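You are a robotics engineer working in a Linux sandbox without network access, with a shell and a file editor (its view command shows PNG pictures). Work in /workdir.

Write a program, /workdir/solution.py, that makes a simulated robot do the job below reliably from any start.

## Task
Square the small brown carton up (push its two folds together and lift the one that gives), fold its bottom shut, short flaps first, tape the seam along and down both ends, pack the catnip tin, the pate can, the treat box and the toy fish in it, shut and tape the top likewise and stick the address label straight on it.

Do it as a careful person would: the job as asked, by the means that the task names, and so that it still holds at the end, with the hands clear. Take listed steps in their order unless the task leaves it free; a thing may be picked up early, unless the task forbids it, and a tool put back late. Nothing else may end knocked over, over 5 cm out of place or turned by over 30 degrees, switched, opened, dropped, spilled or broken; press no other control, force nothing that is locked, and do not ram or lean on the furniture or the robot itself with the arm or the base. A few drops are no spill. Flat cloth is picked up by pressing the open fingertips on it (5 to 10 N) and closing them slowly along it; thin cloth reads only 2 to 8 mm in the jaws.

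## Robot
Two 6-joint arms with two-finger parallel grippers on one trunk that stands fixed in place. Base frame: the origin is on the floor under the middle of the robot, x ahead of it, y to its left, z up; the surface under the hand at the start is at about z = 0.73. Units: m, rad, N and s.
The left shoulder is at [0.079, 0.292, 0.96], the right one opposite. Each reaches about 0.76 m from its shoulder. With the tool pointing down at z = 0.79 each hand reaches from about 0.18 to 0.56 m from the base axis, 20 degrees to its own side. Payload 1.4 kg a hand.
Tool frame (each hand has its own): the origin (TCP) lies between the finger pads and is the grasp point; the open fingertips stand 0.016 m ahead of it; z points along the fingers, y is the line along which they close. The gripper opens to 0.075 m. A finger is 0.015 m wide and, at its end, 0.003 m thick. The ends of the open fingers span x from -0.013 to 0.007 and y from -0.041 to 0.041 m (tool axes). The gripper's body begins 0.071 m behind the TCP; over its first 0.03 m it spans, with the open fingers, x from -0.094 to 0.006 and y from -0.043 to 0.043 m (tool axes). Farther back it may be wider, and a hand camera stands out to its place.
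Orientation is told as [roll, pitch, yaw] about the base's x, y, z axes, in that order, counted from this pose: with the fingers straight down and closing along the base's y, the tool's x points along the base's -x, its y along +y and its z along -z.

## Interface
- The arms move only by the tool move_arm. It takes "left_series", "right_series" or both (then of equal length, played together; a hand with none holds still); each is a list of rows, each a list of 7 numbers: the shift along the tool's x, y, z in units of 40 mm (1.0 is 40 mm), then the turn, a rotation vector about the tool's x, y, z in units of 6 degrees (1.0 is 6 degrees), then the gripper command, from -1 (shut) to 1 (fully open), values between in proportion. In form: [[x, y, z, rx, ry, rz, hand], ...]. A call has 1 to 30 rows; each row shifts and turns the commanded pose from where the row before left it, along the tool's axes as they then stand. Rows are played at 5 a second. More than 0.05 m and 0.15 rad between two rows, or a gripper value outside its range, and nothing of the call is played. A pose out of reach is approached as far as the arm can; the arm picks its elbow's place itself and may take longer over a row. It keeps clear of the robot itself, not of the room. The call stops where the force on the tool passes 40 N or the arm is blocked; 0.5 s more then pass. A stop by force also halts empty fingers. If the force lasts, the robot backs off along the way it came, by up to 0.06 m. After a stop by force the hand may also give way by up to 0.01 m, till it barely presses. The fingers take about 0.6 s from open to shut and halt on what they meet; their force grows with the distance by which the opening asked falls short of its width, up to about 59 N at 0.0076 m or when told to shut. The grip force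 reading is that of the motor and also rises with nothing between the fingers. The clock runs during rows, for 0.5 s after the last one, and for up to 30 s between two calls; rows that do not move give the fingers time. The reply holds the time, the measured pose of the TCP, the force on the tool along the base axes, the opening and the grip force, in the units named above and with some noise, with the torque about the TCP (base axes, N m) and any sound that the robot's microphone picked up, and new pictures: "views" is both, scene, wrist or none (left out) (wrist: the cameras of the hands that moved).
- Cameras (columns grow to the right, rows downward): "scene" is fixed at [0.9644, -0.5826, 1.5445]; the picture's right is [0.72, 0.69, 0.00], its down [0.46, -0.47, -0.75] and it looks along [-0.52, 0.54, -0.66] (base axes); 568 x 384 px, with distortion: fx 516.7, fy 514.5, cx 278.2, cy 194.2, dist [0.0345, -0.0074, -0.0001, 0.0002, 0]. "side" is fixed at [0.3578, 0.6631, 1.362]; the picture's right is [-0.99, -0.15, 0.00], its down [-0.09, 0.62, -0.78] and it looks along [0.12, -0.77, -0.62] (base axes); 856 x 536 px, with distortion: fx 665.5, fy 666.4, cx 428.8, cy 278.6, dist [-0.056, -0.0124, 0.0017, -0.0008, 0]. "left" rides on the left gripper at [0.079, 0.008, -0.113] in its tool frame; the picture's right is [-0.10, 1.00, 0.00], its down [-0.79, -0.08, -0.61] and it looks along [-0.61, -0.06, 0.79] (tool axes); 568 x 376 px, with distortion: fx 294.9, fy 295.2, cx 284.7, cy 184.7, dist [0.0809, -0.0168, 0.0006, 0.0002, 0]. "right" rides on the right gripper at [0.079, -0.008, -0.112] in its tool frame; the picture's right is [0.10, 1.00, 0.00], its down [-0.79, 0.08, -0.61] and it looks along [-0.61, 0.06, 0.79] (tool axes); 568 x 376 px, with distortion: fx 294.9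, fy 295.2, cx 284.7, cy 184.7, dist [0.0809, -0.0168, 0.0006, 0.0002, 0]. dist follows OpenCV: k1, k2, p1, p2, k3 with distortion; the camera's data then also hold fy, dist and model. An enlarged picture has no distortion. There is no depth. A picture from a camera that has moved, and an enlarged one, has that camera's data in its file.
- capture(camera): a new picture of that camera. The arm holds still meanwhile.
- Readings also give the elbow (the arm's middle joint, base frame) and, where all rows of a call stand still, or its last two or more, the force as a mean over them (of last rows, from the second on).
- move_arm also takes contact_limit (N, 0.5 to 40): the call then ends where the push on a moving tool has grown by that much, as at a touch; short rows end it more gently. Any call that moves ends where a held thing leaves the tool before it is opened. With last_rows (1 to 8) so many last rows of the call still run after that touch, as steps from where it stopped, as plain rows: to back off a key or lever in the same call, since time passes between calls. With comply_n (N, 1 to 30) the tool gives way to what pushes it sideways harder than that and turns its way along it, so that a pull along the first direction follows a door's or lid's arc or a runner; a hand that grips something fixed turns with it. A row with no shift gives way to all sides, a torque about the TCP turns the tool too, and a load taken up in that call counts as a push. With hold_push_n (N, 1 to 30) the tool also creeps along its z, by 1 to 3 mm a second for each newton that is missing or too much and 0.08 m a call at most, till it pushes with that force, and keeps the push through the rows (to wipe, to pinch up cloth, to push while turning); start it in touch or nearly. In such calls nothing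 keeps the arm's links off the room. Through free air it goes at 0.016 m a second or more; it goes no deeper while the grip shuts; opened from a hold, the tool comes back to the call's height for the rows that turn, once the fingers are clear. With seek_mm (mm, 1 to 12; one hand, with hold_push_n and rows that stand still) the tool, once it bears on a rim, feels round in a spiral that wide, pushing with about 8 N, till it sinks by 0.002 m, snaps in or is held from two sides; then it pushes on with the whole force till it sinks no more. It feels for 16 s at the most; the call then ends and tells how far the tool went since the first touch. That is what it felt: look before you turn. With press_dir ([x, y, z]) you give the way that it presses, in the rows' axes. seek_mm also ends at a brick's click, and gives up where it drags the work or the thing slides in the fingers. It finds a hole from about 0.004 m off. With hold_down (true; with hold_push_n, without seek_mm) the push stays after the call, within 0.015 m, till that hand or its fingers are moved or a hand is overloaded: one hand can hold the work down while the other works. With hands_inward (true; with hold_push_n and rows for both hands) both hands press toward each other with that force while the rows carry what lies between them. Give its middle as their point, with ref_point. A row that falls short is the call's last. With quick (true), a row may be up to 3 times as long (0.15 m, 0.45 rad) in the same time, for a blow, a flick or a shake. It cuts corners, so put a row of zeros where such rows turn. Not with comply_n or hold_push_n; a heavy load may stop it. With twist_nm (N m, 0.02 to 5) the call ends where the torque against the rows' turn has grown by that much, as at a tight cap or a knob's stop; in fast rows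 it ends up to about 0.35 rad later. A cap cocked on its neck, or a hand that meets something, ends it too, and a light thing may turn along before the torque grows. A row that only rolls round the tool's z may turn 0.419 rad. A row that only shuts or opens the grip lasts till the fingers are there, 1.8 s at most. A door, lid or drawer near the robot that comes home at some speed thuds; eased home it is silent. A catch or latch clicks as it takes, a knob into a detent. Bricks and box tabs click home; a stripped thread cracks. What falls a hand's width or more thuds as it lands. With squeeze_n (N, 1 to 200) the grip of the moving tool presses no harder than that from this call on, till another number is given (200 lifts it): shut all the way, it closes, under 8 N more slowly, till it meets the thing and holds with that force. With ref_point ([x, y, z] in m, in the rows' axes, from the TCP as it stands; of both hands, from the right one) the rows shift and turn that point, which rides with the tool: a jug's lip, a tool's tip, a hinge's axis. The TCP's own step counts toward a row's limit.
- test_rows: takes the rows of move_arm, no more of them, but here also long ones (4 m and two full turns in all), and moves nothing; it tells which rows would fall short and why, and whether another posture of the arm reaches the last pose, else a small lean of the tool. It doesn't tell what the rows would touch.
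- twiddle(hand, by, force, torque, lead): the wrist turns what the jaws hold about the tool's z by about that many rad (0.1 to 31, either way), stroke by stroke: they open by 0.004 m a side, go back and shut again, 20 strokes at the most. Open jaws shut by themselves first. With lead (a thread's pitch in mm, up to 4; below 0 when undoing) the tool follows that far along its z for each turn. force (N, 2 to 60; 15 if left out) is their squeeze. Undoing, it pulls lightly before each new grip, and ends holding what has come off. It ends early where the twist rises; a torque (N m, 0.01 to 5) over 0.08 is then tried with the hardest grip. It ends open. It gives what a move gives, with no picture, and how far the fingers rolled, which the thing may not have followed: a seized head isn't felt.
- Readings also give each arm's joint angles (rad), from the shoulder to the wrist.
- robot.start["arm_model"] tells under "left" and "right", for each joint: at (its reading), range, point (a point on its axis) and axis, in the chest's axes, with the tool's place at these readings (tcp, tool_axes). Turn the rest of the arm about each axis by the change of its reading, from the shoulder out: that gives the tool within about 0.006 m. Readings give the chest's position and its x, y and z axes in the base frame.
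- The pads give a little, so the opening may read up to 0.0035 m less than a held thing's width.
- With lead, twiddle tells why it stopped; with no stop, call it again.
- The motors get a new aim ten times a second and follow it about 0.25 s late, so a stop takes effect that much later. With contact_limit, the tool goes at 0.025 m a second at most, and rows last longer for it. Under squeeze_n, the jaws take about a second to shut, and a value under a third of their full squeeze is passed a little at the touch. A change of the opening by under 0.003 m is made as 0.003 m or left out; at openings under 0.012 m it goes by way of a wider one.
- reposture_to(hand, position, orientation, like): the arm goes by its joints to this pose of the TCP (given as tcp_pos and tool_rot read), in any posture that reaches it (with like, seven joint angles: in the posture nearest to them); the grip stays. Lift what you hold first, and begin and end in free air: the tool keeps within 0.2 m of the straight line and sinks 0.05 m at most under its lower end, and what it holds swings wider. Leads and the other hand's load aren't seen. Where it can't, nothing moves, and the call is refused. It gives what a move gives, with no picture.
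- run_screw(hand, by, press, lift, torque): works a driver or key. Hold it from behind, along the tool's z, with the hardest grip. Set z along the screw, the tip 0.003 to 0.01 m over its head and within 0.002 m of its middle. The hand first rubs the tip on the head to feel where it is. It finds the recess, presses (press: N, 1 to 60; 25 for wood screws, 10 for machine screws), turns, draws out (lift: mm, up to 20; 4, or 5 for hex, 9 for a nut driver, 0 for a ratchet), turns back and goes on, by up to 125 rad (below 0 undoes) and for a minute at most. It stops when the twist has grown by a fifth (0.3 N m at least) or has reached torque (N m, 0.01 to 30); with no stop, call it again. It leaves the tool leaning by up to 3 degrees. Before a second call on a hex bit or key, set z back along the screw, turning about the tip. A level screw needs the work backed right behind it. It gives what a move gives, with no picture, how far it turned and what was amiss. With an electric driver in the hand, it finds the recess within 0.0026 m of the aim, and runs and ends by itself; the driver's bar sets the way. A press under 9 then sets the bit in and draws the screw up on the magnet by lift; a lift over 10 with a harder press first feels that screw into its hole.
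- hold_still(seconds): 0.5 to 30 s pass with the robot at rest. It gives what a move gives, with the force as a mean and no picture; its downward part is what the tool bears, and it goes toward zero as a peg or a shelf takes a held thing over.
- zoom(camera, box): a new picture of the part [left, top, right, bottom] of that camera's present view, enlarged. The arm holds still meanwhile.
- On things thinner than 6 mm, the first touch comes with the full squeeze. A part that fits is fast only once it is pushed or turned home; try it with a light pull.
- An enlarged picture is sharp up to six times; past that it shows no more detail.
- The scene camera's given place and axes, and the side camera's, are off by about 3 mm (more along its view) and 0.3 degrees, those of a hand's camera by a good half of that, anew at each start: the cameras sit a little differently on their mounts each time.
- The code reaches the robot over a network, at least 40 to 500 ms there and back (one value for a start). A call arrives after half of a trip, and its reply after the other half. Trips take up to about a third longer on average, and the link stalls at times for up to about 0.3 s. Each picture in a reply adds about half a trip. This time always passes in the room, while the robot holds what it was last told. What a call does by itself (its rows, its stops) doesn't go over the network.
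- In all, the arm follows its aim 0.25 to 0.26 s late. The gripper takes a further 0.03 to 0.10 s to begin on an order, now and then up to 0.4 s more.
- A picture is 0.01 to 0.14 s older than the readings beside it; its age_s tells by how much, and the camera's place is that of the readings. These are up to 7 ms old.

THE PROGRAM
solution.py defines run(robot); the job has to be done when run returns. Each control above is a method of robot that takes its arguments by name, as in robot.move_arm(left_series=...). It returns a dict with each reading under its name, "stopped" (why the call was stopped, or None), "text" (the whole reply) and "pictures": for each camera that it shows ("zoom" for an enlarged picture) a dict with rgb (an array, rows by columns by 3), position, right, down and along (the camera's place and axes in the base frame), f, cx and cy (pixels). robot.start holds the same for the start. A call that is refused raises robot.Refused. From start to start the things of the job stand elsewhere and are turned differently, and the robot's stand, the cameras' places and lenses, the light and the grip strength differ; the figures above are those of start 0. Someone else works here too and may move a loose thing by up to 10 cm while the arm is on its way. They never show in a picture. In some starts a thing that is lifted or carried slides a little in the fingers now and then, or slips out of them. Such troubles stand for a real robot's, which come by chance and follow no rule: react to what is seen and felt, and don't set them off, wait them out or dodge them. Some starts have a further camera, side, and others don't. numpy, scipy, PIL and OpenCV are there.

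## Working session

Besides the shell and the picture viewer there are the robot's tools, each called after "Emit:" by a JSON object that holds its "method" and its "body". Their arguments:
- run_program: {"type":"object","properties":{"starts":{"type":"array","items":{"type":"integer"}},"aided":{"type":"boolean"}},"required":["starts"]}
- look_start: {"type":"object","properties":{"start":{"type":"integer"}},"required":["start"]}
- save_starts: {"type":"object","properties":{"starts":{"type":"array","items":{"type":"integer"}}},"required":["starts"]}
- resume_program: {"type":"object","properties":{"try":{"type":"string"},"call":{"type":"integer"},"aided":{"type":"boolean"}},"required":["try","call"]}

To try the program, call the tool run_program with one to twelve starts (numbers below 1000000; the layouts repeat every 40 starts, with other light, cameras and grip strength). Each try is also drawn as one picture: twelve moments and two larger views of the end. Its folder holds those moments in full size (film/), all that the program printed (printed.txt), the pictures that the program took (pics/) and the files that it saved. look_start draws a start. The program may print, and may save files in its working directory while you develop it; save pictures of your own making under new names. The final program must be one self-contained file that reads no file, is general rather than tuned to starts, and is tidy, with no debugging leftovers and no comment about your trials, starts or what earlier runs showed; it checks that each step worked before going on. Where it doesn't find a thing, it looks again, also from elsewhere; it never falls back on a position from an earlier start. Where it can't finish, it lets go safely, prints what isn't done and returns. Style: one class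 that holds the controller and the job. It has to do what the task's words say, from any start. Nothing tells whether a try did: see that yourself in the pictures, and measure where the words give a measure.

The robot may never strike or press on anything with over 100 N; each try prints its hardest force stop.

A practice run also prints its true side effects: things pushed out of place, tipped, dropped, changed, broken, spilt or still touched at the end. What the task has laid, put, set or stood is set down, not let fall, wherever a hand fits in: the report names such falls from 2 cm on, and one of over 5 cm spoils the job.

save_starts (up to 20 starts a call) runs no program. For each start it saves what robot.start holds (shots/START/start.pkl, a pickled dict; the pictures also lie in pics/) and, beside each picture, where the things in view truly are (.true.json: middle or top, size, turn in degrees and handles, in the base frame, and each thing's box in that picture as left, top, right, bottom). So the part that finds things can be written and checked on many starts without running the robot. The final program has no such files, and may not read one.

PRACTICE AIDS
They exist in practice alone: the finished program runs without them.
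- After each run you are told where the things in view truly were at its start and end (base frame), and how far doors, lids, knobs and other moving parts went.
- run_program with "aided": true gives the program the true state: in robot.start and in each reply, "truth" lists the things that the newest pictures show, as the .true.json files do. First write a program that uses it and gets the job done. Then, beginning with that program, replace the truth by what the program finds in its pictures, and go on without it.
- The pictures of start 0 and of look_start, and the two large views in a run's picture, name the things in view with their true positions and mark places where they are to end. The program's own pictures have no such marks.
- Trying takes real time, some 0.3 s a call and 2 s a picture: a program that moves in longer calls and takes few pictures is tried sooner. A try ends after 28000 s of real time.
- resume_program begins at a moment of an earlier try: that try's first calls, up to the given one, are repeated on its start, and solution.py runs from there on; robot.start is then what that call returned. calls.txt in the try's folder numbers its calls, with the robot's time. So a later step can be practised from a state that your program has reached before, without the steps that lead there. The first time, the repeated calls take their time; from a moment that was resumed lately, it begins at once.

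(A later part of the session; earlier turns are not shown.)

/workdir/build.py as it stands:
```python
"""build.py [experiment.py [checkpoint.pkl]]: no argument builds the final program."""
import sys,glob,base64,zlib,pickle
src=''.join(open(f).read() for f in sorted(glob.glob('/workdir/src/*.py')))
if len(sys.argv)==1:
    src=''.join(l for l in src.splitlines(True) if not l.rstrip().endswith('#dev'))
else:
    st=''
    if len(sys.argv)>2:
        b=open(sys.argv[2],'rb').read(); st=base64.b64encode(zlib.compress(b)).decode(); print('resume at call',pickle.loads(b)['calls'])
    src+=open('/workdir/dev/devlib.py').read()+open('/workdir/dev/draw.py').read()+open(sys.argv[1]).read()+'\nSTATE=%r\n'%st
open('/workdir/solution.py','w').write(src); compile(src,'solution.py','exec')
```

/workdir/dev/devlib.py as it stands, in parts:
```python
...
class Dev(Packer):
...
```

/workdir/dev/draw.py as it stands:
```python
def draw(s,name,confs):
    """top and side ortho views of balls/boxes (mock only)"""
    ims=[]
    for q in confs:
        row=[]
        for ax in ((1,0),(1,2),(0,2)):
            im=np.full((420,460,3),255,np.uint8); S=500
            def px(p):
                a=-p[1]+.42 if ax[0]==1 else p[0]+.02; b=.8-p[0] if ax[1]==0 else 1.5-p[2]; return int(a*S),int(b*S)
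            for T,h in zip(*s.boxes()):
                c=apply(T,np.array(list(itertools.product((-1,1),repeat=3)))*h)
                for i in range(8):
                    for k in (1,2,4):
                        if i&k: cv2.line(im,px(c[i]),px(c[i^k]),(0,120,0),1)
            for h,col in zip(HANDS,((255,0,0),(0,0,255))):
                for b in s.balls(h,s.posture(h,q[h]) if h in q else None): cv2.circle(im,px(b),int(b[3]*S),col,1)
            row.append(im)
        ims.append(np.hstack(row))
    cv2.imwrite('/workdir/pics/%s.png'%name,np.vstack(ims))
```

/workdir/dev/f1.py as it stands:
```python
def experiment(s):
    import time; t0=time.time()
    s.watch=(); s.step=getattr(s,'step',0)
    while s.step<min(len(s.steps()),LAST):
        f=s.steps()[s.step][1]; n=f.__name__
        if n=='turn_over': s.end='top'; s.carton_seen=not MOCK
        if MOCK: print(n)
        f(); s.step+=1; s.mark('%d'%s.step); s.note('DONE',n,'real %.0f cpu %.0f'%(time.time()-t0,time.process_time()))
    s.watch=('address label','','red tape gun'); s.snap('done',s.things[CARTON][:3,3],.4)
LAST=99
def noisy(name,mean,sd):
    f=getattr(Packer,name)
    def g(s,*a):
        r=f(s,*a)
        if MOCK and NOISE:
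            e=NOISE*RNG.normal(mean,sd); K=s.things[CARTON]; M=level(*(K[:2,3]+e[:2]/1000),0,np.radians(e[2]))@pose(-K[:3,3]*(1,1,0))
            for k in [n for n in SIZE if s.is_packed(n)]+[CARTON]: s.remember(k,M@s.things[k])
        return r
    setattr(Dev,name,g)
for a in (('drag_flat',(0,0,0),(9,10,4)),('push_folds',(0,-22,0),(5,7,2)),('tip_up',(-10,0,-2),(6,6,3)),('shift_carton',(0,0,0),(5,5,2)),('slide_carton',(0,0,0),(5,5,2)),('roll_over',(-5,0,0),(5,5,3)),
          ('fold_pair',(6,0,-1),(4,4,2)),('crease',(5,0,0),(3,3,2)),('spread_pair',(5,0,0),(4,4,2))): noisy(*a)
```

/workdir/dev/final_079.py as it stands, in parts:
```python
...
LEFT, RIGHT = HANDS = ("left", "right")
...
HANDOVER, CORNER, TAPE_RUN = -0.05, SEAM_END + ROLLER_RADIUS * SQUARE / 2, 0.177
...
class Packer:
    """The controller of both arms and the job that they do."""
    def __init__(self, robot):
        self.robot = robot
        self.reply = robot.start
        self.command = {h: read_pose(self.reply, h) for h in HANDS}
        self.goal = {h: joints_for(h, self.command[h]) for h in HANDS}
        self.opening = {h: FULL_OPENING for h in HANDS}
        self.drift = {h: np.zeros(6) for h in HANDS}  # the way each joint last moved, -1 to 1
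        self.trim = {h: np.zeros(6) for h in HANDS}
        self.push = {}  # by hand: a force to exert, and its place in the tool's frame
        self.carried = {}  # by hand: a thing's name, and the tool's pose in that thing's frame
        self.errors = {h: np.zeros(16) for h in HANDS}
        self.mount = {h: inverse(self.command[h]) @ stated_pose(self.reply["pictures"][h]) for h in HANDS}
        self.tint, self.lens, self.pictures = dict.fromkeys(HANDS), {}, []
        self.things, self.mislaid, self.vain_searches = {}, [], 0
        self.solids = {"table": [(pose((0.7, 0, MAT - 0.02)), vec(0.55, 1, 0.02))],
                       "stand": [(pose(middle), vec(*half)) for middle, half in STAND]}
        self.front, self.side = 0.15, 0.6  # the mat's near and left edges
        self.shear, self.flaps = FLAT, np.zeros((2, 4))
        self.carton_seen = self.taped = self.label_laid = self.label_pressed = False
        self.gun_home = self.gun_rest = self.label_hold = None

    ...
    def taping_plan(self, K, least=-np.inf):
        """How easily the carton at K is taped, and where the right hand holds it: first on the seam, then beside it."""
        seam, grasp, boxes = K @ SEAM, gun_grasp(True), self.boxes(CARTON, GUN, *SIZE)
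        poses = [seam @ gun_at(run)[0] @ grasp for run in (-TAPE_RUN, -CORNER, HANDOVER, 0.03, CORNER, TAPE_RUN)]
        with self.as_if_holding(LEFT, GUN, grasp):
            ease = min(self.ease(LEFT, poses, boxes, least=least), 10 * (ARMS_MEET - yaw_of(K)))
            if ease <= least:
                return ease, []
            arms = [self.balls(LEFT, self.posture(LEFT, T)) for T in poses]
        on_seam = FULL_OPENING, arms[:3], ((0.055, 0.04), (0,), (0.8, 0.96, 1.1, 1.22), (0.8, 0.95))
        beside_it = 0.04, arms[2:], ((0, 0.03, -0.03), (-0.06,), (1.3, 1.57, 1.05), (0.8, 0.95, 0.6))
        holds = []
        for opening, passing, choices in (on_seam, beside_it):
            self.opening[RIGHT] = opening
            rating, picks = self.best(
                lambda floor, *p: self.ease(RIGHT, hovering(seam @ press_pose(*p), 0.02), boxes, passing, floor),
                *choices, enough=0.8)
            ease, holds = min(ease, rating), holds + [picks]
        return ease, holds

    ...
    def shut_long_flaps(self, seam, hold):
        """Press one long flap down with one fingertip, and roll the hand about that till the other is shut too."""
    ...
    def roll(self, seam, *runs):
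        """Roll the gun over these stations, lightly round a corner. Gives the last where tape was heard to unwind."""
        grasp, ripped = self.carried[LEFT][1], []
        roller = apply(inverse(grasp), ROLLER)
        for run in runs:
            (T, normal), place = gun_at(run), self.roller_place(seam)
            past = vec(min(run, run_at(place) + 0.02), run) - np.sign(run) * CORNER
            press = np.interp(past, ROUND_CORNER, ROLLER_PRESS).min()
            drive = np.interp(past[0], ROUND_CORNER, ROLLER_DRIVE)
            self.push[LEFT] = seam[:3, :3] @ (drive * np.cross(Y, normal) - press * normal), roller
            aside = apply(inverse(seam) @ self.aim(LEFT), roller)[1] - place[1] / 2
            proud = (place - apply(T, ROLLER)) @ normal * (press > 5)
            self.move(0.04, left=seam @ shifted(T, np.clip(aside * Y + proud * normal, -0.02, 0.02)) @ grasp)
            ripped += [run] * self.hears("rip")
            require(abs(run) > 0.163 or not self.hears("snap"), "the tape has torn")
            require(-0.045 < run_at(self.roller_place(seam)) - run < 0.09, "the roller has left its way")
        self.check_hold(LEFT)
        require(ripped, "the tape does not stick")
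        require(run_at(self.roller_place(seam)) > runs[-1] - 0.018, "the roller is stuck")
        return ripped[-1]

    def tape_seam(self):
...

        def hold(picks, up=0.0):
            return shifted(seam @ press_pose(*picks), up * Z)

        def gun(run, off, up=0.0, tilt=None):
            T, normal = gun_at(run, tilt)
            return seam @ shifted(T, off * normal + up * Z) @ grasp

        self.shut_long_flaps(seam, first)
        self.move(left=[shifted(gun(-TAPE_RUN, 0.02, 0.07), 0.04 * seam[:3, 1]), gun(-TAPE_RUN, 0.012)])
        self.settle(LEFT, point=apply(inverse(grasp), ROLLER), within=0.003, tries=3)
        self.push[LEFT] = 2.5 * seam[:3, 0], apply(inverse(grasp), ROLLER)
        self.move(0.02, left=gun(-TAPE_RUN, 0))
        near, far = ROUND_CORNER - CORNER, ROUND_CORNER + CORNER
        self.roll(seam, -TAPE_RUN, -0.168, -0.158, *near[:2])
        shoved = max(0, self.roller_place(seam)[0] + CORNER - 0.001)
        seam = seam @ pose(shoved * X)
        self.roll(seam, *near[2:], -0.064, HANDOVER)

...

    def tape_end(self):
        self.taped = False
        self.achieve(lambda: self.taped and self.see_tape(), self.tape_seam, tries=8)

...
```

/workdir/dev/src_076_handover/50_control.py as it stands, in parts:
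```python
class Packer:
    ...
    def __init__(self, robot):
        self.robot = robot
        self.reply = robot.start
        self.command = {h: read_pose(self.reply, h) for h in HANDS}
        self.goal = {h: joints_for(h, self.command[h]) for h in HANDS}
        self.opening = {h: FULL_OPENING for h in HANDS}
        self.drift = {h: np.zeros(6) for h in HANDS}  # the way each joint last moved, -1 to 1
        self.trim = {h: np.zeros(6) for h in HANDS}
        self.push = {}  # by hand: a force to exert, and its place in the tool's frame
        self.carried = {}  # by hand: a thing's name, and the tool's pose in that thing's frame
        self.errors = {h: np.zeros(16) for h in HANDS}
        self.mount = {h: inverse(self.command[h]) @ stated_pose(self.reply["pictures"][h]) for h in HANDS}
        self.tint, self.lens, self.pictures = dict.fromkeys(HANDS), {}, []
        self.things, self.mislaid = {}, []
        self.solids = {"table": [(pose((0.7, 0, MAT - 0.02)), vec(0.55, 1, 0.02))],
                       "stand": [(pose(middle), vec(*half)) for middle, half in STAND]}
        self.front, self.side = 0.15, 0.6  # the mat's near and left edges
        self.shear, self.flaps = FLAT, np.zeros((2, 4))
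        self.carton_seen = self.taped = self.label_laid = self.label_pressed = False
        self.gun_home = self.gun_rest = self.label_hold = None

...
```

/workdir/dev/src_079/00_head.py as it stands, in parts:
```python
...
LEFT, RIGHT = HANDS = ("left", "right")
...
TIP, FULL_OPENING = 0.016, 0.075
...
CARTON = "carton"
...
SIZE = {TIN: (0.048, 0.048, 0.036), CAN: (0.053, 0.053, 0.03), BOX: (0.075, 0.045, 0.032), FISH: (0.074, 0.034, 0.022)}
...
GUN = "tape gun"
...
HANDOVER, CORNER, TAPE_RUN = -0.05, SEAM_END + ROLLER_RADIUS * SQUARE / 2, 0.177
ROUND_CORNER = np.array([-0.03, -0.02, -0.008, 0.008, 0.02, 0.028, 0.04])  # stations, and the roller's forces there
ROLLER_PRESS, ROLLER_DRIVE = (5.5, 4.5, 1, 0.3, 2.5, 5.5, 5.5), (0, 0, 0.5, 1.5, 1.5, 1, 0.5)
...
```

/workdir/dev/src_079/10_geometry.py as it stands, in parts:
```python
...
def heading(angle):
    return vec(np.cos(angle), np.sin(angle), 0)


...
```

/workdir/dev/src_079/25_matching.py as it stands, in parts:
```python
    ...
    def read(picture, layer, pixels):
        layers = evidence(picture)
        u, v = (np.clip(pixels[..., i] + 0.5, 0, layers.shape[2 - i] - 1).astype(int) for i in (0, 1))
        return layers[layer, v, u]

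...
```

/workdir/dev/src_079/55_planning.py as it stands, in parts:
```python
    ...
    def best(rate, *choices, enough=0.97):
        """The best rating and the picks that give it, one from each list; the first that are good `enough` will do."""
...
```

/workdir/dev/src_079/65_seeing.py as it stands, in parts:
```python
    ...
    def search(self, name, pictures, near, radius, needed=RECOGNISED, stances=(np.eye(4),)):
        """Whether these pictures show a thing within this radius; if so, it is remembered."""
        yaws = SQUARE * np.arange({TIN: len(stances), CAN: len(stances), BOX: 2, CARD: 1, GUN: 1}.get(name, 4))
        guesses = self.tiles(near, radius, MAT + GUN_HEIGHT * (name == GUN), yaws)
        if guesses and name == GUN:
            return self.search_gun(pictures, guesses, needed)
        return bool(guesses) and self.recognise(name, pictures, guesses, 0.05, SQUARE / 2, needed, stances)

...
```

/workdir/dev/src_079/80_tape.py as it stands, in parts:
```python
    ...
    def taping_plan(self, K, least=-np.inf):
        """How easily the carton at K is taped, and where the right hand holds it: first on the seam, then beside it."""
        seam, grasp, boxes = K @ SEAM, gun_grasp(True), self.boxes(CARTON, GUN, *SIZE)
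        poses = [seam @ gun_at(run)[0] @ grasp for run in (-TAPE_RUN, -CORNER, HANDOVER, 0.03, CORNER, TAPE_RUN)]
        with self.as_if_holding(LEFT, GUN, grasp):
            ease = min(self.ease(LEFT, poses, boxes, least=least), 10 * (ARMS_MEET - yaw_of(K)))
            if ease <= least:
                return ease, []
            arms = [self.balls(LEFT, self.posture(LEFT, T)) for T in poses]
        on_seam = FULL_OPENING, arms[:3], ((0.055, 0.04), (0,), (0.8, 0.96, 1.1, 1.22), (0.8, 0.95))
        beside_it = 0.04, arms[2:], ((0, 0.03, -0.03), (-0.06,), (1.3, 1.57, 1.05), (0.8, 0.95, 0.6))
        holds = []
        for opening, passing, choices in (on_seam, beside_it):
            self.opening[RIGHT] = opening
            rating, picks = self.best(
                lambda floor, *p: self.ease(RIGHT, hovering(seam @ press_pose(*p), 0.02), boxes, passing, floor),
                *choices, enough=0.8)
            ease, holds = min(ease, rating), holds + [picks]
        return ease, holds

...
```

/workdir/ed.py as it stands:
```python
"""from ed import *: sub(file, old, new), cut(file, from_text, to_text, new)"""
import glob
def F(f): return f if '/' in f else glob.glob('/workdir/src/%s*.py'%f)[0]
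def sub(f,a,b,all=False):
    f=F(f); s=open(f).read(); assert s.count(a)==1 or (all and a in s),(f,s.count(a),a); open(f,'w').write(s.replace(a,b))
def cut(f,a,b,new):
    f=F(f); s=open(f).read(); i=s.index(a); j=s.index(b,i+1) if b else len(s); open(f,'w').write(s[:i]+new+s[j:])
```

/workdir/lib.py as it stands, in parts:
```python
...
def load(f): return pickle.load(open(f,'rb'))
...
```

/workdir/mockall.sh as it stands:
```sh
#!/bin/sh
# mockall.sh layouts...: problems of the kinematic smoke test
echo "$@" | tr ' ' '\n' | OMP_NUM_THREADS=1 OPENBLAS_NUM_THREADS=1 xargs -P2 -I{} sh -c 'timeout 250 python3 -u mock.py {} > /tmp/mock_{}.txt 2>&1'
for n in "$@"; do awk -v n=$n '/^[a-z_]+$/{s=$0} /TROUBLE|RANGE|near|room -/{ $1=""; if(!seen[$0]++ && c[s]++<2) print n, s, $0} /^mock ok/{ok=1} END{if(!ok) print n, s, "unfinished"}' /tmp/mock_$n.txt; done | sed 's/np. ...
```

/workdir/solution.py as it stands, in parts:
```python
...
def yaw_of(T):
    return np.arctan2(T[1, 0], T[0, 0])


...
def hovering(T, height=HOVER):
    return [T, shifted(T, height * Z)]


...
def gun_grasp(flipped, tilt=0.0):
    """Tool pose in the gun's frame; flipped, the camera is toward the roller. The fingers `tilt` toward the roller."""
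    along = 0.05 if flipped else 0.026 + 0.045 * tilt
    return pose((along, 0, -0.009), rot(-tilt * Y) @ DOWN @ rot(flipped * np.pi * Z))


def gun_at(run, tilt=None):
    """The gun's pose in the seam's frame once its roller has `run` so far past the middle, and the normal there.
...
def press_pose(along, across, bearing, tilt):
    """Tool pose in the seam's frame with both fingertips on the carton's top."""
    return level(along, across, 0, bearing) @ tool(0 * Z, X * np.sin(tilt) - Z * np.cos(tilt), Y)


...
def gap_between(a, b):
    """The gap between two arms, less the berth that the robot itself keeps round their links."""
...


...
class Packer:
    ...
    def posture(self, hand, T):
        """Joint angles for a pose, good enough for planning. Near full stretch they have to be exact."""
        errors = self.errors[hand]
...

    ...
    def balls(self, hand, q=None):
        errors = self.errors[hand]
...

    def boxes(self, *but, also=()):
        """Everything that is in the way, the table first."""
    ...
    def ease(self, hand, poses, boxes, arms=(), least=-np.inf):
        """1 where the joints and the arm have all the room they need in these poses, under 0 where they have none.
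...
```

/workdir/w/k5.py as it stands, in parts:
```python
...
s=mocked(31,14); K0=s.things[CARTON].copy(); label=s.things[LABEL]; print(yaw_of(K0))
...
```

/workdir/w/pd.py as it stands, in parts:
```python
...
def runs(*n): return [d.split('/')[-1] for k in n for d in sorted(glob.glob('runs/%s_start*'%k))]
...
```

View /workdir/pics/m.png

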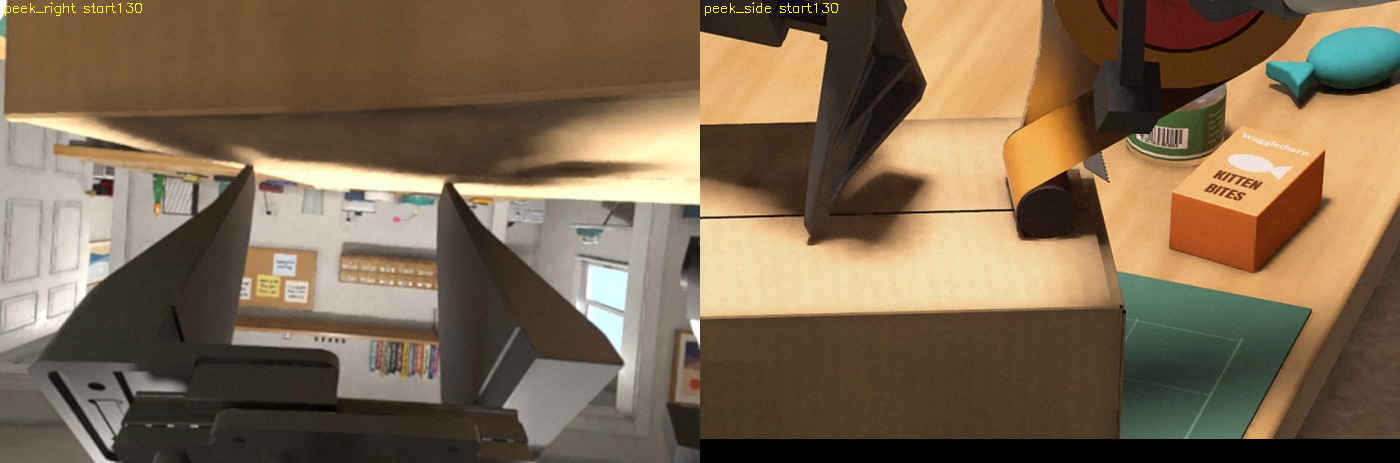

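```bash
cd /workdir; cat > w/n10.py <<'E'
from w.pd import *
import re
O=[]
for run in runs('071','073','075','077','078','080'):
    N=open('runs/%s/notes.txt'%run).read().split('\n'); L={e['n']:e for e in load('runs/%s/log.pkl'%run)}; yaw=None
    for i,l in enumerate(N):
        m=re.search(r'see carton.*yaw (\S+)',l)
        if m: yaw=int(m[1])
        m=re.search(r'\[(\d+) \d+s\] roll -177 \[(.*?)\]',l)
        if m:
            n=int(m[1]); h=heading(np.radians((yaw+90)%180-90))
            ks=[k for k in range(n-1,n+9) if k in L]
            F=[-np.dot(L[k]['r']['left_contact_force'],h) for k in ks[1:6]]
            H=''.join('S' if 'snap' in str(L[k]['r'].get('heard')) else 'r' if L[k]['r'].get('heard') else '.' for k in ks)
            O.append((float(m[2].split()[0]),round(np.mean(F[:4]),1),H,run))
O.sort(reverse=True)
for o in O[:14]: print(*o)
from collections import Counter
print(Counter(o[2] for o in O).most_common())
X_=np.array([o[:2] for o in O]); print(np.polyfit(X_[:,0],X_[:,1],1),np.percentile(X_[:,1],[0,10,50,90,100]))
E
./r w/n10.py
```

```text
-115.0 6.2 .r.r....rr 075_start120
-115.0 6.0 .r.r...r.r 075_start120
-115.0 5.8 .r.r.....r 080_start130
-115.0 5.3 .r.r.....r 080_start130
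-115.0 4.2 .r.S..S.. 078_start101
-116.0 6.3 rSSr.....r 078_start93
-116.0 5.8 .r.r...r.. 071_start53
-116.0 5.7 .r.r...r.r 078_start101
-117.0 6.4 .r.r.....r 071_start46
-117.0 6.3 .r.r.....r 075_start78
-117.0 5.9 .r.r.....r 077_start61
-117.0 5.5 r.r......r 073_start69
-117.0 5.5 .rr......r 071_start87
-117.0 5.4 .rr......r 073_start141
[('.r.r.....r', 16), ('.r.r.r...r', 13), ('.rr..r...r', 8), ('.rr......r', 7), ('..rr.r...r', 7), ('.r.r.r..rr', 4), ('..rr.....r', 3), ('.r.r....rr', 2), ('.r.r...r.r', 2), ('.rr.r...rr', 2), ('r.r..r...r', 2), ('..r..r...r', 2), ('.r.r.r.r.r', 2), ('.r.S..S..', 1), ('rSSr.....r', 1), ('.r.r...r..', 1), ('r.r......r', 1), ('..rr...r..', 1), ('.rr.r..r..', 1), ('r..r.....r', 1), ('r..r.r...r', 1), ('...rr....r', 1), ('.rr.r..r.r', 1), ('..r.r...r.', 1), ('.rS......r', 1), ('..rr.r..rr', 1), ('.rr.r....r', 1), ('rSSr.r.r.r', 1), ('.r..r....r', 1), ('.r.r....r.', 1), ('..rr.r.r.r', 1), ('.rSr.r...r', 1), ('.rSr.r.r.r', 1), ('.r..r...rr', 1), ('.r.r.r..r.', 1), ('.r.r.r....', 1), ('..r.r..r.r', 1)]
[ 0.181 26.825] [3.2 4.1 5.1 5.9 6.4]
```

```bash
cd /workdir
python3 - <<'E'
from ed import *
sub('80','((0.055, 0.04), (0,)','((0.048, 0.04), (0,)')
sub('80','''        """Roll the gun over these stations, lightly round a corner. Gives the last where tape was heard to unwind."""
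''','''        """Roll the gun over these stations. Gives the last where tape was heard to unwind.

        The roller goes lightly round a corner, and presses harder on the near wall if earlier passes have failed.
        """
''')
sub('80','''            self.push[LEFT] = seam[:3, :3] @ (drive * np.cross(Y, normal) - press * normal), roller
''','''            firmer = 1 + 0.13 * min(self.passes - 1, 2) * (run < -CORNER)
            self.push[LEFT] = seam[:3, :3] @ (drive * np.cross(Y, normal) - firmer * press * normal), roller
''')
sub('80','''        self.shut_long_flaps(seam, first)
''','''        self.shut_long_flaps(seam, first)
        self.passes += 1
''')
sub('80','''    def tape_end(self):
        self.taped = False
''','''    def tape_end(self):
        self.taped, self.passes = False, 0
''')
sub('50','''        self.things, self.mislaid, self.vain_searches = {}, [], 0
''','''        self.things, self.mislaid = {}, []
        self.vain_searches = self.passes = 0
''')
E
cat dev/f1.py > dev/g3.py; cat >> dev/g3.py <<'E'

def _shut(s,*a):
    Packer.shut_long_flaps(s,*a); s.passes=max(s.passes,2)
Dev.shut_long_flaps=_shut
E
python3 build.py dev/g3.py; NOISE=1 sh mockall.sh 4 21 11 18; grep -h "pick tape" /tmp/mock_4.txt /tmp/mock_21.txt /tmp/mock_11.txt /tmp/mock_18.txt | cut -c1-100
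```

```text
4 tape_end  travel left room -0.0038879923630334434
4 tape_end  travel left room -0.002757711639697208
4 stick_label  near {'arms': 0}
21 tape_end  travel left room -0.006808991114408441
21 tape_end  travel left room -0.007998112159641427
21 stick_label  near {'arms': 0}
11 tape_end  travel left room -0.004772537859801945
11 tape_end  travel left room -0.0034512513407937324
11 stick_label  near {'arms': -1}
18 tape_end  travel left room -0.007595144303056751
18 tape_end  travel left room -0.007586597088301696
18 stick_label  near {'arms': -1}
  219 pick tape 0.92 [0.05, 0, 1.22, 0.95] [0, -0.06, 1.3, 0.95]
  510 pick tape 0.56 [0.05, 0, 1.22, 0.95] [0, -0.06, 1.3, 0.95]
  204 pick tape 0.92 [0.05, 0, 1.22, 0.95] [0, -0.06, 1.3, 0.95]
  478 pick tape 0.92 [0.05, 0, 1.22, 0.95] [0, -0.06, 1.3, 0.95]
  203 pick tape 0.92 [0.05, 0, 1.22, 0.95] [0, -0.06, 1.3, 0.95]
  493 pick tape 0.98 [0.05, 0, 1.22, 0.95] [0, -0.06, 1.3, 0.95]
  183 pick tape 0.92 [0.05, 0, 1.22, 0.95] [0, -0.06, 1.3, 0.95]
  455 pick tape 0.92 [0.05, 0, 1.22, 0.95] [0, -0.06, 1.3, 0.95]
```

```bash
cd /workdir && grep -n "EASY_" src/00_head.py; cat dev/f1.py > dev/g4.py; cat >> dev/g4.py <<'E'

def _shut(s,seam,hold):
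    grasp=gun_grasp(True); boxes=s.boxes(CARTON,GUN,*SIZE); s.opening[RIGHT]=FULL_OPENING
    arms=[s.balls(LEFT,s.posture(LEFT,seam@gun_at(r)[0]@grasp)) for r in (-TAPE_RUN,-CORNER,HANDOVER)]
    for b in (1.1,1.15,1.22):
        out=[]
        for x in (.055,.05,.046):
            q=s.posture(RIGHT,seam@press_pose(x,0,b,.95)); B=s.balls(RIGHT,q)
            out.append((x,round(s.ease(RIGHT,hovering(seam@press_pose(x,0,b,.95),.02),boxes,arms),2),[round(1000*gap_between(B,a)) for a in arms]))
        print('HOLD',round(np.degrees(yaw_of(seam))),b,str(out).replace('np.float64',''))
    Packer.shut_long_flaps(s,seam,hold)
Dev.shut_long_flaps=_shut
E
python3 build.py dev/g4.py; NOISE=1 sh mockall.sh 21 11 >/dev/null; grep -h HOLD /tmp/mock_21.txt /tmp/mock_11.txt; cat > w/n11.py <<'E'
import re,glob,numpy as np
O=[]
for f in sorted(glob.glob('runs/07[13578]_start*/notes.txt')+glob.glob('runs/08*_start*/notes.txt')):
    last=None
    for l in open(f):
        m=re.search(r'see carton.*yaw (\S+)',l)
        if m: yaw=np.radians((int(m[1])+90)%180-90)
        m=re.search(r'pick tape \S+ \[(\S+), 0, (\S+),',l)
        if m: b=float(m[2])
        m=re.search(r'shut right.*err mm \[(.*?)\] deg \[(.*?)\]',l)
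        if m: last=np.array(m[1].split(),float)
        if 'roll -177' in l and last is not None:
            O.append((last[0]*np.cos(yaw)+last[1]*np.sin(yaw),-last[0]*np.sin(yaw)+last[1]*np.cos(yaw),b)); last=None
O=np.array(O)
for b in (1.1,1.22): print(b,(O[:,2]==b).sum(),'along',np.percentile(O[O[:,2]==b,0],[0,10,50,90,100]).round(),'across',np.percentile(O[O[:,2]==b,1],[0,10,50,90,100]).round())
E
./r w/n11.py; python3 build.py >/dev/null; cp dev/final_079.py solution.py
```

```text
31:EASY_MARGIN, EASY_GAP = 0.2, 0.02
HOLD 27 1.1 [(0.055, (0.79), [31, 24, 16]), (0.05, (0.62), [31, 23, 12]), (0.046, (0.45), [30, 22, 9])]
HOLD 27 1.15 [(0.055, (0.96), [32, 28, 19]), (0.05, (0.8), [32, 27, 16]), (0.046, (0.64), [33, 26, 13])]
HOLD 27 1.22 [(0.055, 1, [34, 29, 24]), (0.05, 1, [34, 30, 21]), (0.046, (0.82), [34, 30, 18])]
HOLD 21 1.1 [(0.055, (0.83), [42, 37, 17]), (0.05, (0.62), [40, 36, 12]), (0.046, (0.45), [40, 35, 9])]
HOLD 21 1.15 [(0.055, 1, [45, 40, 20]), (0.05, (0.8), [44, 39, 16]), (0.046, (0.64), [43, 38, 13])]
HOLD 21 1.22 [(0.055, 1, [49, 46, 25]), (0.05, 1, [49, 45, 21]), (0.046, (0.82), [48, 43, 18])]
HOLD 22 1.1 [(0.055, (0.83), [41, 32, 17]), (0.05, (0.62), [40, 31, 12]), (0.046, (0.45), [39, 31, 9])]
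HOLD 22 1.15 [(0.055, 1, [44, 36, 20]), (0.05, (0.8), [43, 35, 16]), (0.046, (0.64), [42, 34, 13])]
HOLD 22 1.22 [(0.055, 1, [47, 41, 25]), (0.05, 1, [47, 40, 21]), (0.046, (0.82), [47, 39, 18])]
HOLD 30 1.1 [(0.055, (0.82), [33, 27, 16]), (0.05, (0.62), [32, 26, 12]), (0.046, (0.45), [31, 25, 9])]
HOLD 30 1.15 [(0.055, (0.98), [34, 31, 20]), (0.05, (0.8), [34, 29, 16]), (0.046, (0.64), [34, 29, 13])]
HOLD 30 1.22 [(0.055, 1, [36, 35, 26]), (0.05, 1, [35, 35, 21]), (0.046, (0.82), [36, 34, 18])]
1.1 78 along [-5. -5. -2.  0.  9.] across [-3. -1.  1.  3.  5.]
1.22 16 along [-3. -0.  4.  8. 12.] across [-1.  1.  3.  4.  6.]
```

```bash
cd /workdir && python3 - <<'E'
from ed import *
cut('80','''        on_seam = FULL_OPENING''','''        return ease, holds''','''        on_seam = [(along, 0, bearing, tilt) for along, bearing in SEAM_HOLDS for tilt in (0.8, 0.95)]
        beside_it = itertools.product((0, 0.03, -0.03), (-0.06,), (1.3, 1.57, 1.05), (0.8, 0.95, 0.6))
        holds = []
        for opening, passing, choices in ((FULL_OPENING, arms[:3], on_seam), (0.04, arms[2:], beside_it)):
            self.opening[RIGHT] = opening
            rating, (hold,) = self.best(
                lambda floor, hold: self.ease(RIGHT, hovering(seam @ press_pose(*hold), 0.02), boxes, passing, floor),
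                choices, enough=0.78)
            ease, holds = min(ease, rating), holds + [hold]
''')
sub('00','''ROUND_CORNER = ''','''SEAM_HOLDS = (0.055, 0.96), (0.055, 1.1), (0.048, 1.22), (0.04, 1.22)  # the holding hand's place and bearing
ROUND_CORNER = ''')
E
python3 build.py dev/g3.py; NOISE=1 sh mockall.sh 4 21 11 18 | grep -v "travel left\|stick_label"; grep -h "pick tape\|mock ok" /tmp/mock_4.txt /tmp/mock_21.txt /tmp/mock_11.txt /tmp/mock_18.txt | cut -c1-100
```

```text
  219 pick tape 0.92 [0.05, 0, 1.22, 0.95] [0, -0.06, 1.3, 0.95]
  510 pick tape 0.56 [0.06, 0, 1.1, 0.95] [0, -0.06, 1.3, 0.95]
mock ok 612 calls 1422 s
  204 pick tape 0.79 [0.06, 0, 1.1, 0.95] [0, -0.06, 1.3, 0.95]
  478 pick tape 0.83 [0.06, 0, 1.1, 0.95] [0, -0.06, 1.3, 0.95]
mock ok 579 calls 1329 s
  203 pick tape 0.83 [0.06, 0, 1.1, 0.95] [0, -0.06, 1.3, 0.95]
  493 pick tape 0.82 [0.06, 0, 1.1, 0.95] [0, -0.06, 1.3, 0.95]
mock ok 598 calls 1375 s
  183 pick tape 0.83 [0.06, 0, 1.1, 0.95] [0, -0.06, 1.3, 0.95]
  455 pick tape 0.83 [0.06, 0, 1.1, 0.95] [0, -0.06, 1.3, 0.95]
mock ok 556 calls 1265 s
```

Emit:
{"method": "run_program", "body": {"starts": [124,101,98,120]}}

```text
start 124: the program ran to its end; ended at 2253 s after 853 calls; force stops 0; side effects: none; picture: runs/083_start124/film.png
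truly, at the start (base frame, m): small brown carton middle [0.353, 0.236, 0.734], turned -74.0 degrees; catnip tin middle [0.214, 0.108, 0.75], turned -174.0 degrees; small brown carton inside top [0.31, 0.223, 0.81], turned -74.0 degrees; pate can middle [0.276, -0.156, 0.747], turned -6.0 degrees; treat box middle [0.433, -0.081, 0.748], turned 174.0 degrees; toy fish middle [0.375, -0.194, 0.743], turned 116.0 degrees; address label middle [0.532, -0.157, 0.807], turned -107.0 degrees; small brown carton left wall middle [0.345, 0.265, 0.74], turned to 2.0 degrees (shut 90.0, open 0.0); small brown carton left bottom flap middle [0.263, 0.241, 0.74], turned to 0.0 degrees (shut 90.0, open 0.0); small brown carton front bottom flap middle [0.268, 0.211, 0.734], turned to 0.0 degrees (shut 90.0, open 0.0); small brown carton left top flap middle [0.426, 0.288, 0.74], turned to 0.0 degrees (shut 90.0, open 0.0); small brown carton front top flap middle [0.438, 0.261, 0.734], turned to 0.0 degrees (shut 90.0, open 0.0); small brown carton back wall middle [0.395, 0.092, 0.743], turned to 178.0 degrees (shut 90.0, open 0.0); small brown carton back bottom flap middle [0.31, 0.067, 0.743], turned to 0.0 degrees (shut 90.0, open 0.0); small brown carton right wall middle [0.404, 0.063, 0.736], turned to 2.0 degrees (shut 90.0, open 0.0); small brown carton back top flap middle [0.481, 0.117, 0.743], turned to 0.0 degrees (shut 90.0, open 0.0)
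truly, at the end (base frame, m): small brown carton middle [0.429, -0.011, 0.784], turned -147.0 degrees; catnip tin middle [0.428, 0.04, 0.757], turned -163.0 degrees; small brown carton inside top [0.388, 0.054, 0.74], turned -147.0 degrees; pate can middle [0.385, 0.012, 0.753], turned 171.0 degrees; treat box middle [0.379, 0.091, 0.754], turned -56.0 degrees; toy fish middle [0.317, 0.049, 0.75], turned -146.0 degrees; address label middle [0.397, 0.029, 0.837], turned -57.0 degrees
truly, parts that move: small brown carton left wall turns from 90 (shut) to 0 (open) degrees: 2 at the start, 2 to 135 on the way, 88.1 at the end; small brown carton left bottom flap turns from 90 (shut) to 0 (open) degrees: 0 at the start, 0 to 154.9 on the way, 89.7 at the end; small brown carton front bottom flap turns from 90 (shut) to 0 (open) degrees: 0 at the start, -4.6 to 90.5 on the way, 90 at the end; small brown carton left top flap turns from 90 (shut) to 0 (open) degrees: 0 at the start, -61.9 to 155.9 on the way, 94.6 at the end; small brown carton front top flap turns from 90 (shut) to 0 (open) degrees: 0 at the start, -60.4 to 90.5 on the way, 90.5 at the end; small brown carton back wall turns from 90 (shut) to 0 (open) degrees: 178 at the start, 45 to 178 on the way, 91.9 at the end; small brown carton back bottom flap turns from 90 (shut) to 0 (open) degrees: 0 at the start, -16.9 to 90.4 on the way, 90 at the end; small brown carton right wall turns from 90 (shut) to 0 (open) degrees: 2 at the start, 2 to 135 on the way, 88.1 at the end

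start 101: the program ran to its end; ended at 2455 s after 1081 calls; force stops 0; side effects: none; picture: runs/083_start101/film.png
truly, at the start (base frame, m): small brown carton middle [0.602, 0.115, 0.734], turned 159.0 degrees; catnip tin middle [0.395, -0.145, 0.75], turned -90.0 degrees; small brown carton inside top [0.618, 0.156, 0.81], turned 159.0 degrees; pate can middle [0.41, -0.026, 0.747], turned 109.0 degrees; treat box middle [0.536, -0.122, 0.748], turned -157.0 degrees; toy fish middle [0.497, -0.235, 0.743], turned -5.0 degrees; address label middle [0.64, -0.19, 0.807], turned -90.0 degrees; small brown carton right top flap middle [0.403, 0.1, 0.736], turned to -0.0 degrees (shut 90.0, open 0.0); small brown carton back top flap middle [0.43, 0.086, 0.743], turned to 0.0 degrees (shut 90.0, open 0.0); small brown carton right wall middle [0.434, 0.18, 0.736], turned to 2.0 degrees (shut 90.0, open 0.0); small brown carton back wall middle [0.462, 0.169, 0.743], turned to 178.0 degrees (shut 90.0, open 0.0); small brown carton right bottom flap middle [0.465, 0.259, 0.736], turned to -0.0 degrees (shut 90.0, open 0.0); small brown carton back bottom flap middle [0.494, 0.251, 0.743], turned to 0.0 degrees (shut 90.0, open 0.0); small brown carton front top flap middle [0.57, 0.032, 0.734], turned to 0.0 degrees (shut 90.0, open 0.0); small brown carton left top flap middle [0.599, 0.024, 0.74], turned to 0.0 degrees (shut 90.0, open 0.0); small brown carton left wall middle [0.63, 0.104, 0.74], turned to 2.0 degrees (shut 90.0, open 0.0)
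truly, at the end (base frame, m): small brown carton middle [0.442, -0.018, 0.784], turned -156.0 degrees; catnip tin middle [0.448, 0.031, 0.756], turned -156.0 degrees; small brown carton inside top [0.411, 0.052, 0.74], turned -156.0 degrees; pate can middle [0.4, 0.007, 0.754], turned -84.0 degrees; treat box middle [0.414, 0.088, 0.754], turned -65.0 degrees; toy fish middle [0.336, 0.053, 0.75], turned 24.0 degrees; address label middle [0.421, 0.027, 0.837], turned -64.0 degrees
truly, parts that move: small brown carton right top flap turns from 90 (shut) to 0 (open) degrees: -0 at the start, -60.7 to 154 on the way, 93.1 at the end; small brown carton back top flap turns from 90 (shut) to 0 (open) degrees: 0 at the start, -61.4 to 90.6 on the way, 90.5 at the end; small brown carton right wall turns from 90 (shut) to 0 (open) degrees: 2 at the start, 2 to 135 on the way, 90.4 at the end; small brown carton back wall turns from 90 (shut) to 0 (open) degrees: 178 at the start, 45 to 178 on the way, 89.6 at the end; small brown carton right bottom flap turns from 90 (shut) to 0 (open) degrees: -0 at the start, -0.1 to 158 on the way, 89.7 at the end; small brown carton back bottom flap turns from 90 (shut) to 0 (open) degrees: 0 at the start, -16.4 to 90.6 on the way, 90 at the end; small brown carton front top flap turns from 90 (shut) to 0 (open) degrees: 0 at the start, -60 to 90.5 on the way, 90.5 at the end; small brown carton left top flap turns from 90 (shut) to 0 (open) degrees: 0 at the start, -61.6 to 156.3 on the way, 94.6 at the end

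start 98: the program ran to its end; ended at 2161 s after 804 calls; force stops 0; side effects: none; picture: runs/083_start98/film.png
truly, at the start (base frame, m): small brown carton middle [0.515, 0.071, 0.734], turned -121.0 degrees; catnip tin middle [0.269, -0.251, 0.75], turned -81.0 degrees; small brown carton inside top [0.477, 0.095, 0.81], turned -121.0 degrees; pate can middle [0.377, -0.385, 0.747], turned 113.0 degrees; treat box middle [0.419, -0.216, 0.748], turned -70.0 degrees; toy fish middle [0.597, -0.151, 0.743], turned 67.0 degrees; address label middle [0.518, -0.365, 0.807], turned -58.0 degrees; small brown carton back bottom flap middle [0.361, -0.01, 0.743], turned to 0.0 degrees (shut 90.0, open 0.0); small brown carton back wall middle [0.437, -0.057, 0.743], turned to 178.0 degrees (shut 90.0, open 0.0); small brown carton front bottom flap middle [0.439, 0.118, 0.734], turned to 0.0 degrees (shut 90.0, open 0.0); small brown carton right wall middle [0.421, -0.082, 0.736], turned to 2.0 degrees (shut 90.0, open 0.0); small brown carton left bottom flap middle [0.458, 0.141, 0.74], turned to 0.0 degrees (shut 90.0, open 0.0); small brown carton left wall middle [0.53, 0.097, 0.74], turned to 2.0 degrees (shut 90.0, open 0.0); small brown carton back top flap middle [0.512, -0.103, 0.743], turned to 0.0 degrees (shut 90.0, open 0.0); small brown carton right top flap middle [0.493, -0.127, 0.736], turned to -0.0 degrees (shut 90.0, open 0.0); red tape gun middle [0.414, 0.295, 0.761], turned 6.0 degrees
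truly, at the end (base frame, m): small brown carton middle [0.38, 0.125, 0.784], turned 24.0 degrees; catnip tin middle [0.452, 0.037, 0.757], turned -92.0 degrees; small brown carton inside top [0.412, 0.055, 0.74], turned 24.0 degrees; pate can middle [0.406, 0.012, 0.753], turned -98.0 degrees; treat box middle [0.415, 0.094, 0.754], turned -64.0 degrees; toy fish middle [0.341, 0.059, 0.75], turned 25.0 degrees; address label middle [0.425, 0.023, 0.837], turned -66.0 degrees
truly, parts that move: small brown carton back bottom flap turns from 90 (shut) to 0 (open) degrees: 0 at the start, -13.9 to 90.5 on the way, 90 at the end; small brown carton back wall turns from 90 (shut) to 0 (open) degrees: 178 at the start, 45 to 178 on the way, 91.8 at the end; small brown carton front bottom flap turns from 90 (shut) to 0 (open) degrees: 0 at the start, -3.3 to 90.5 on the way, 90 at the end; small brown carton right wall turns from 90 (shut) to 0 (open) degrees: 2 at the start, 2 to 91.6 on the way, 88.2 at the end; small brown carton left bottom flap turns from 90 (shut) to 0 (open) degrees: 0 at the start, -0.9 to 155.6 on the way, 89.7 at the end; small brown carton left wall turns from 90 (shut) to 0 (open) degrees: 2 at the start, 2 to 135 on the way, 88.2 at the end; small brown carton back top flap turns from 90 (shut) to 0 (open) degrees: 0 at the start, -60.2 to 90.5 on the way, 90.4 at the end; small brown carton right top flap turns from 90 (shut) to 0 (open) degrees: -0 at the start, -62.2 to 155.1 on the way, 93.9 at the end

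start 120: the program ran to its end; ended at 1659 s after 773 calls; force stops 0; side effects: kitten carton back bottom is still touched; kitten carton front bottom is still touched; craft tape gun is still touched; picture: runs/083_start120/film.png
truly, at the start (base frame, m): small brown carton middle [0.46, 0.14, 0.734], turned -90.0 degrees; catnip tin middle [0.368, -0.196, 0.75], turned 91.0 degrees; small brown carton inside top [0.415, 0.14, 0.81], turned -90.0 degrees; pate can middle [0.418, -0.288, 0.747], turned -147.0 degrees; treat box middle [0.448, -0.195, 0.748], turned -87.0 degrees; toy fish middle [0.657, -0.101, 0.743], turned -46.0 degrees; address label middle [0.59, -0.24, 0.807], turned -90.0 degrees; small brown carton left bottom flap middle [0.375, 0.17, 0.74], turned to 0.0 degrees (shut 90.0, open 0.0); small brown carton front bottom flap middle [0.371, 0.14, 0.734], turned to 0.0 degrees (shut 90.0, open 0.0); small brown carton left wall middle [0.46, 0.17, 0.74], turned to 2.0 degrees (shut 90.0, open 0.0); small brown carton back bottom flap middle [0.371, -0.01, 0.743], turned to 0.0 degrees (shut 90.0, open 0.0); small brown carton right bottom flap middle [0.375, -0.04, 0.736], turned to -0.0 degrees (shut 90.0, open 0.0); small brown carton back wall middle [0.46, -0.01, 0.743], turned to 178.0 degrees (shut 90.0, open 0.0); small brown carton left top flap middle [0.545, 0.17, 0.74], turned to 0.0 degrees (shut 90.0, open 0.0); small brown carton front top flap middle [0.549, 0.14, 0.734], turned to 0.0 degrees (shut 90.0, open 0.0); small brown carton right wall middle [0.46, -0.04, 0.736], turned to 2.0 degrees (shut 90.0, open 0.0)
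truly, at the end (base frame, m): small brown carton middle [0.419, 0.13, 0.858], turned -153.0 degrees; catnip tin middle [0.331, -0.458, 0.748], turned 90.0 degrees; small brown carton inside top [0.453, 0.061, 0.903], turned -153.0 degrees; pate can middle [0.406, -0.345, 0.746], turned -137.0 degrees; treat box middle [0.423, -0.454, 0.746], turned -172.0 degrees; toy fish middle [0.333, -0.543, 0.741], turned -12.0 degrees; address label middle [0.59, -0.24, 0.807], turned -90.0 degrees; small brown carton back bottom flap middle [0.472, 0.027, 0.909], turned to 90.5 degrees (shut 90.0, open 0.0); small brown carton front bottom flap middle [0.436, 0.096, 0.909], turned to 90.6 degrees (shut 90.0, open 0.0); small brown carton left bottom flap middle [0.516, 0.092, 0.903], turned to 93.7 degrees (shut 90.0, open 0.0); red tape gun middle [0.368, 0.021, 1.07], turned -147.0 degrees; small brown carton right bottom flap middle [0.392, 0.031, 0.902], turned to 94.3 degrees (shut 90.0, open 0.0); small brown carton back wall middle [0.489, -0.007, 0.858], turned to 89.5 degrees (shut 90.0, open 0.0); small brown carton left wall middle [0.55, 0.109, 0.858], turned to 90.5 degrees (shut 90.0, open 0.0); small brown carton right wall middle [0.359, 0.014, 0.858], turned to 90.5 degrees (shut 90.0, open 0.0); small brown carton back top flap middle [0.489, -0.007, 0.77], turned to 0.0 degrees (shut 90.0, open 0.0)
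truly, parts that move: small brown carton left bottom flap turns from 90 (shut) to 0 (open) degrees: 0 at the start, 0 to 154.1 on the way, 93.7 at the end; small brown carton front bottom flap turns from 90 (shut) to 0 (open) degrees: 0 at the start, -3.1 to 90.6 on the way, 90.6 at the end; small brown carton left wall turns from 90 (shut) to 0 (open) degrees: 2 at the start, 2 to 133.7 on the way, 90.5 at the end; small brown carton back bottom flap turns from 90 (shut) to 0 (open) degrees: 0 at the start, -14.9 to 90.5 on the way, 90.5 at the end; small brown carton right bottom flap turns from 90 (shut) to 0 (open) degrees: -0 at the start, -0 to 156 on the way, 94.3 at the end; small brown carton back wall turns from 90 (shut) to 0 (open) degrees: 178 at the start, 46.3 to 178 on the way, 89.5 at the end; small brown carton left top flap turns from 90 (shut) to 0 (open) degrees: 0 at the start, 0 to 7.4 on the way, 0.9 at the end; small brown carton front top flap turns from 90 (shut) to 0 (open) degrees: 0 at the start, -3.9 to 3.7 on the way, 0.5 at the end
```

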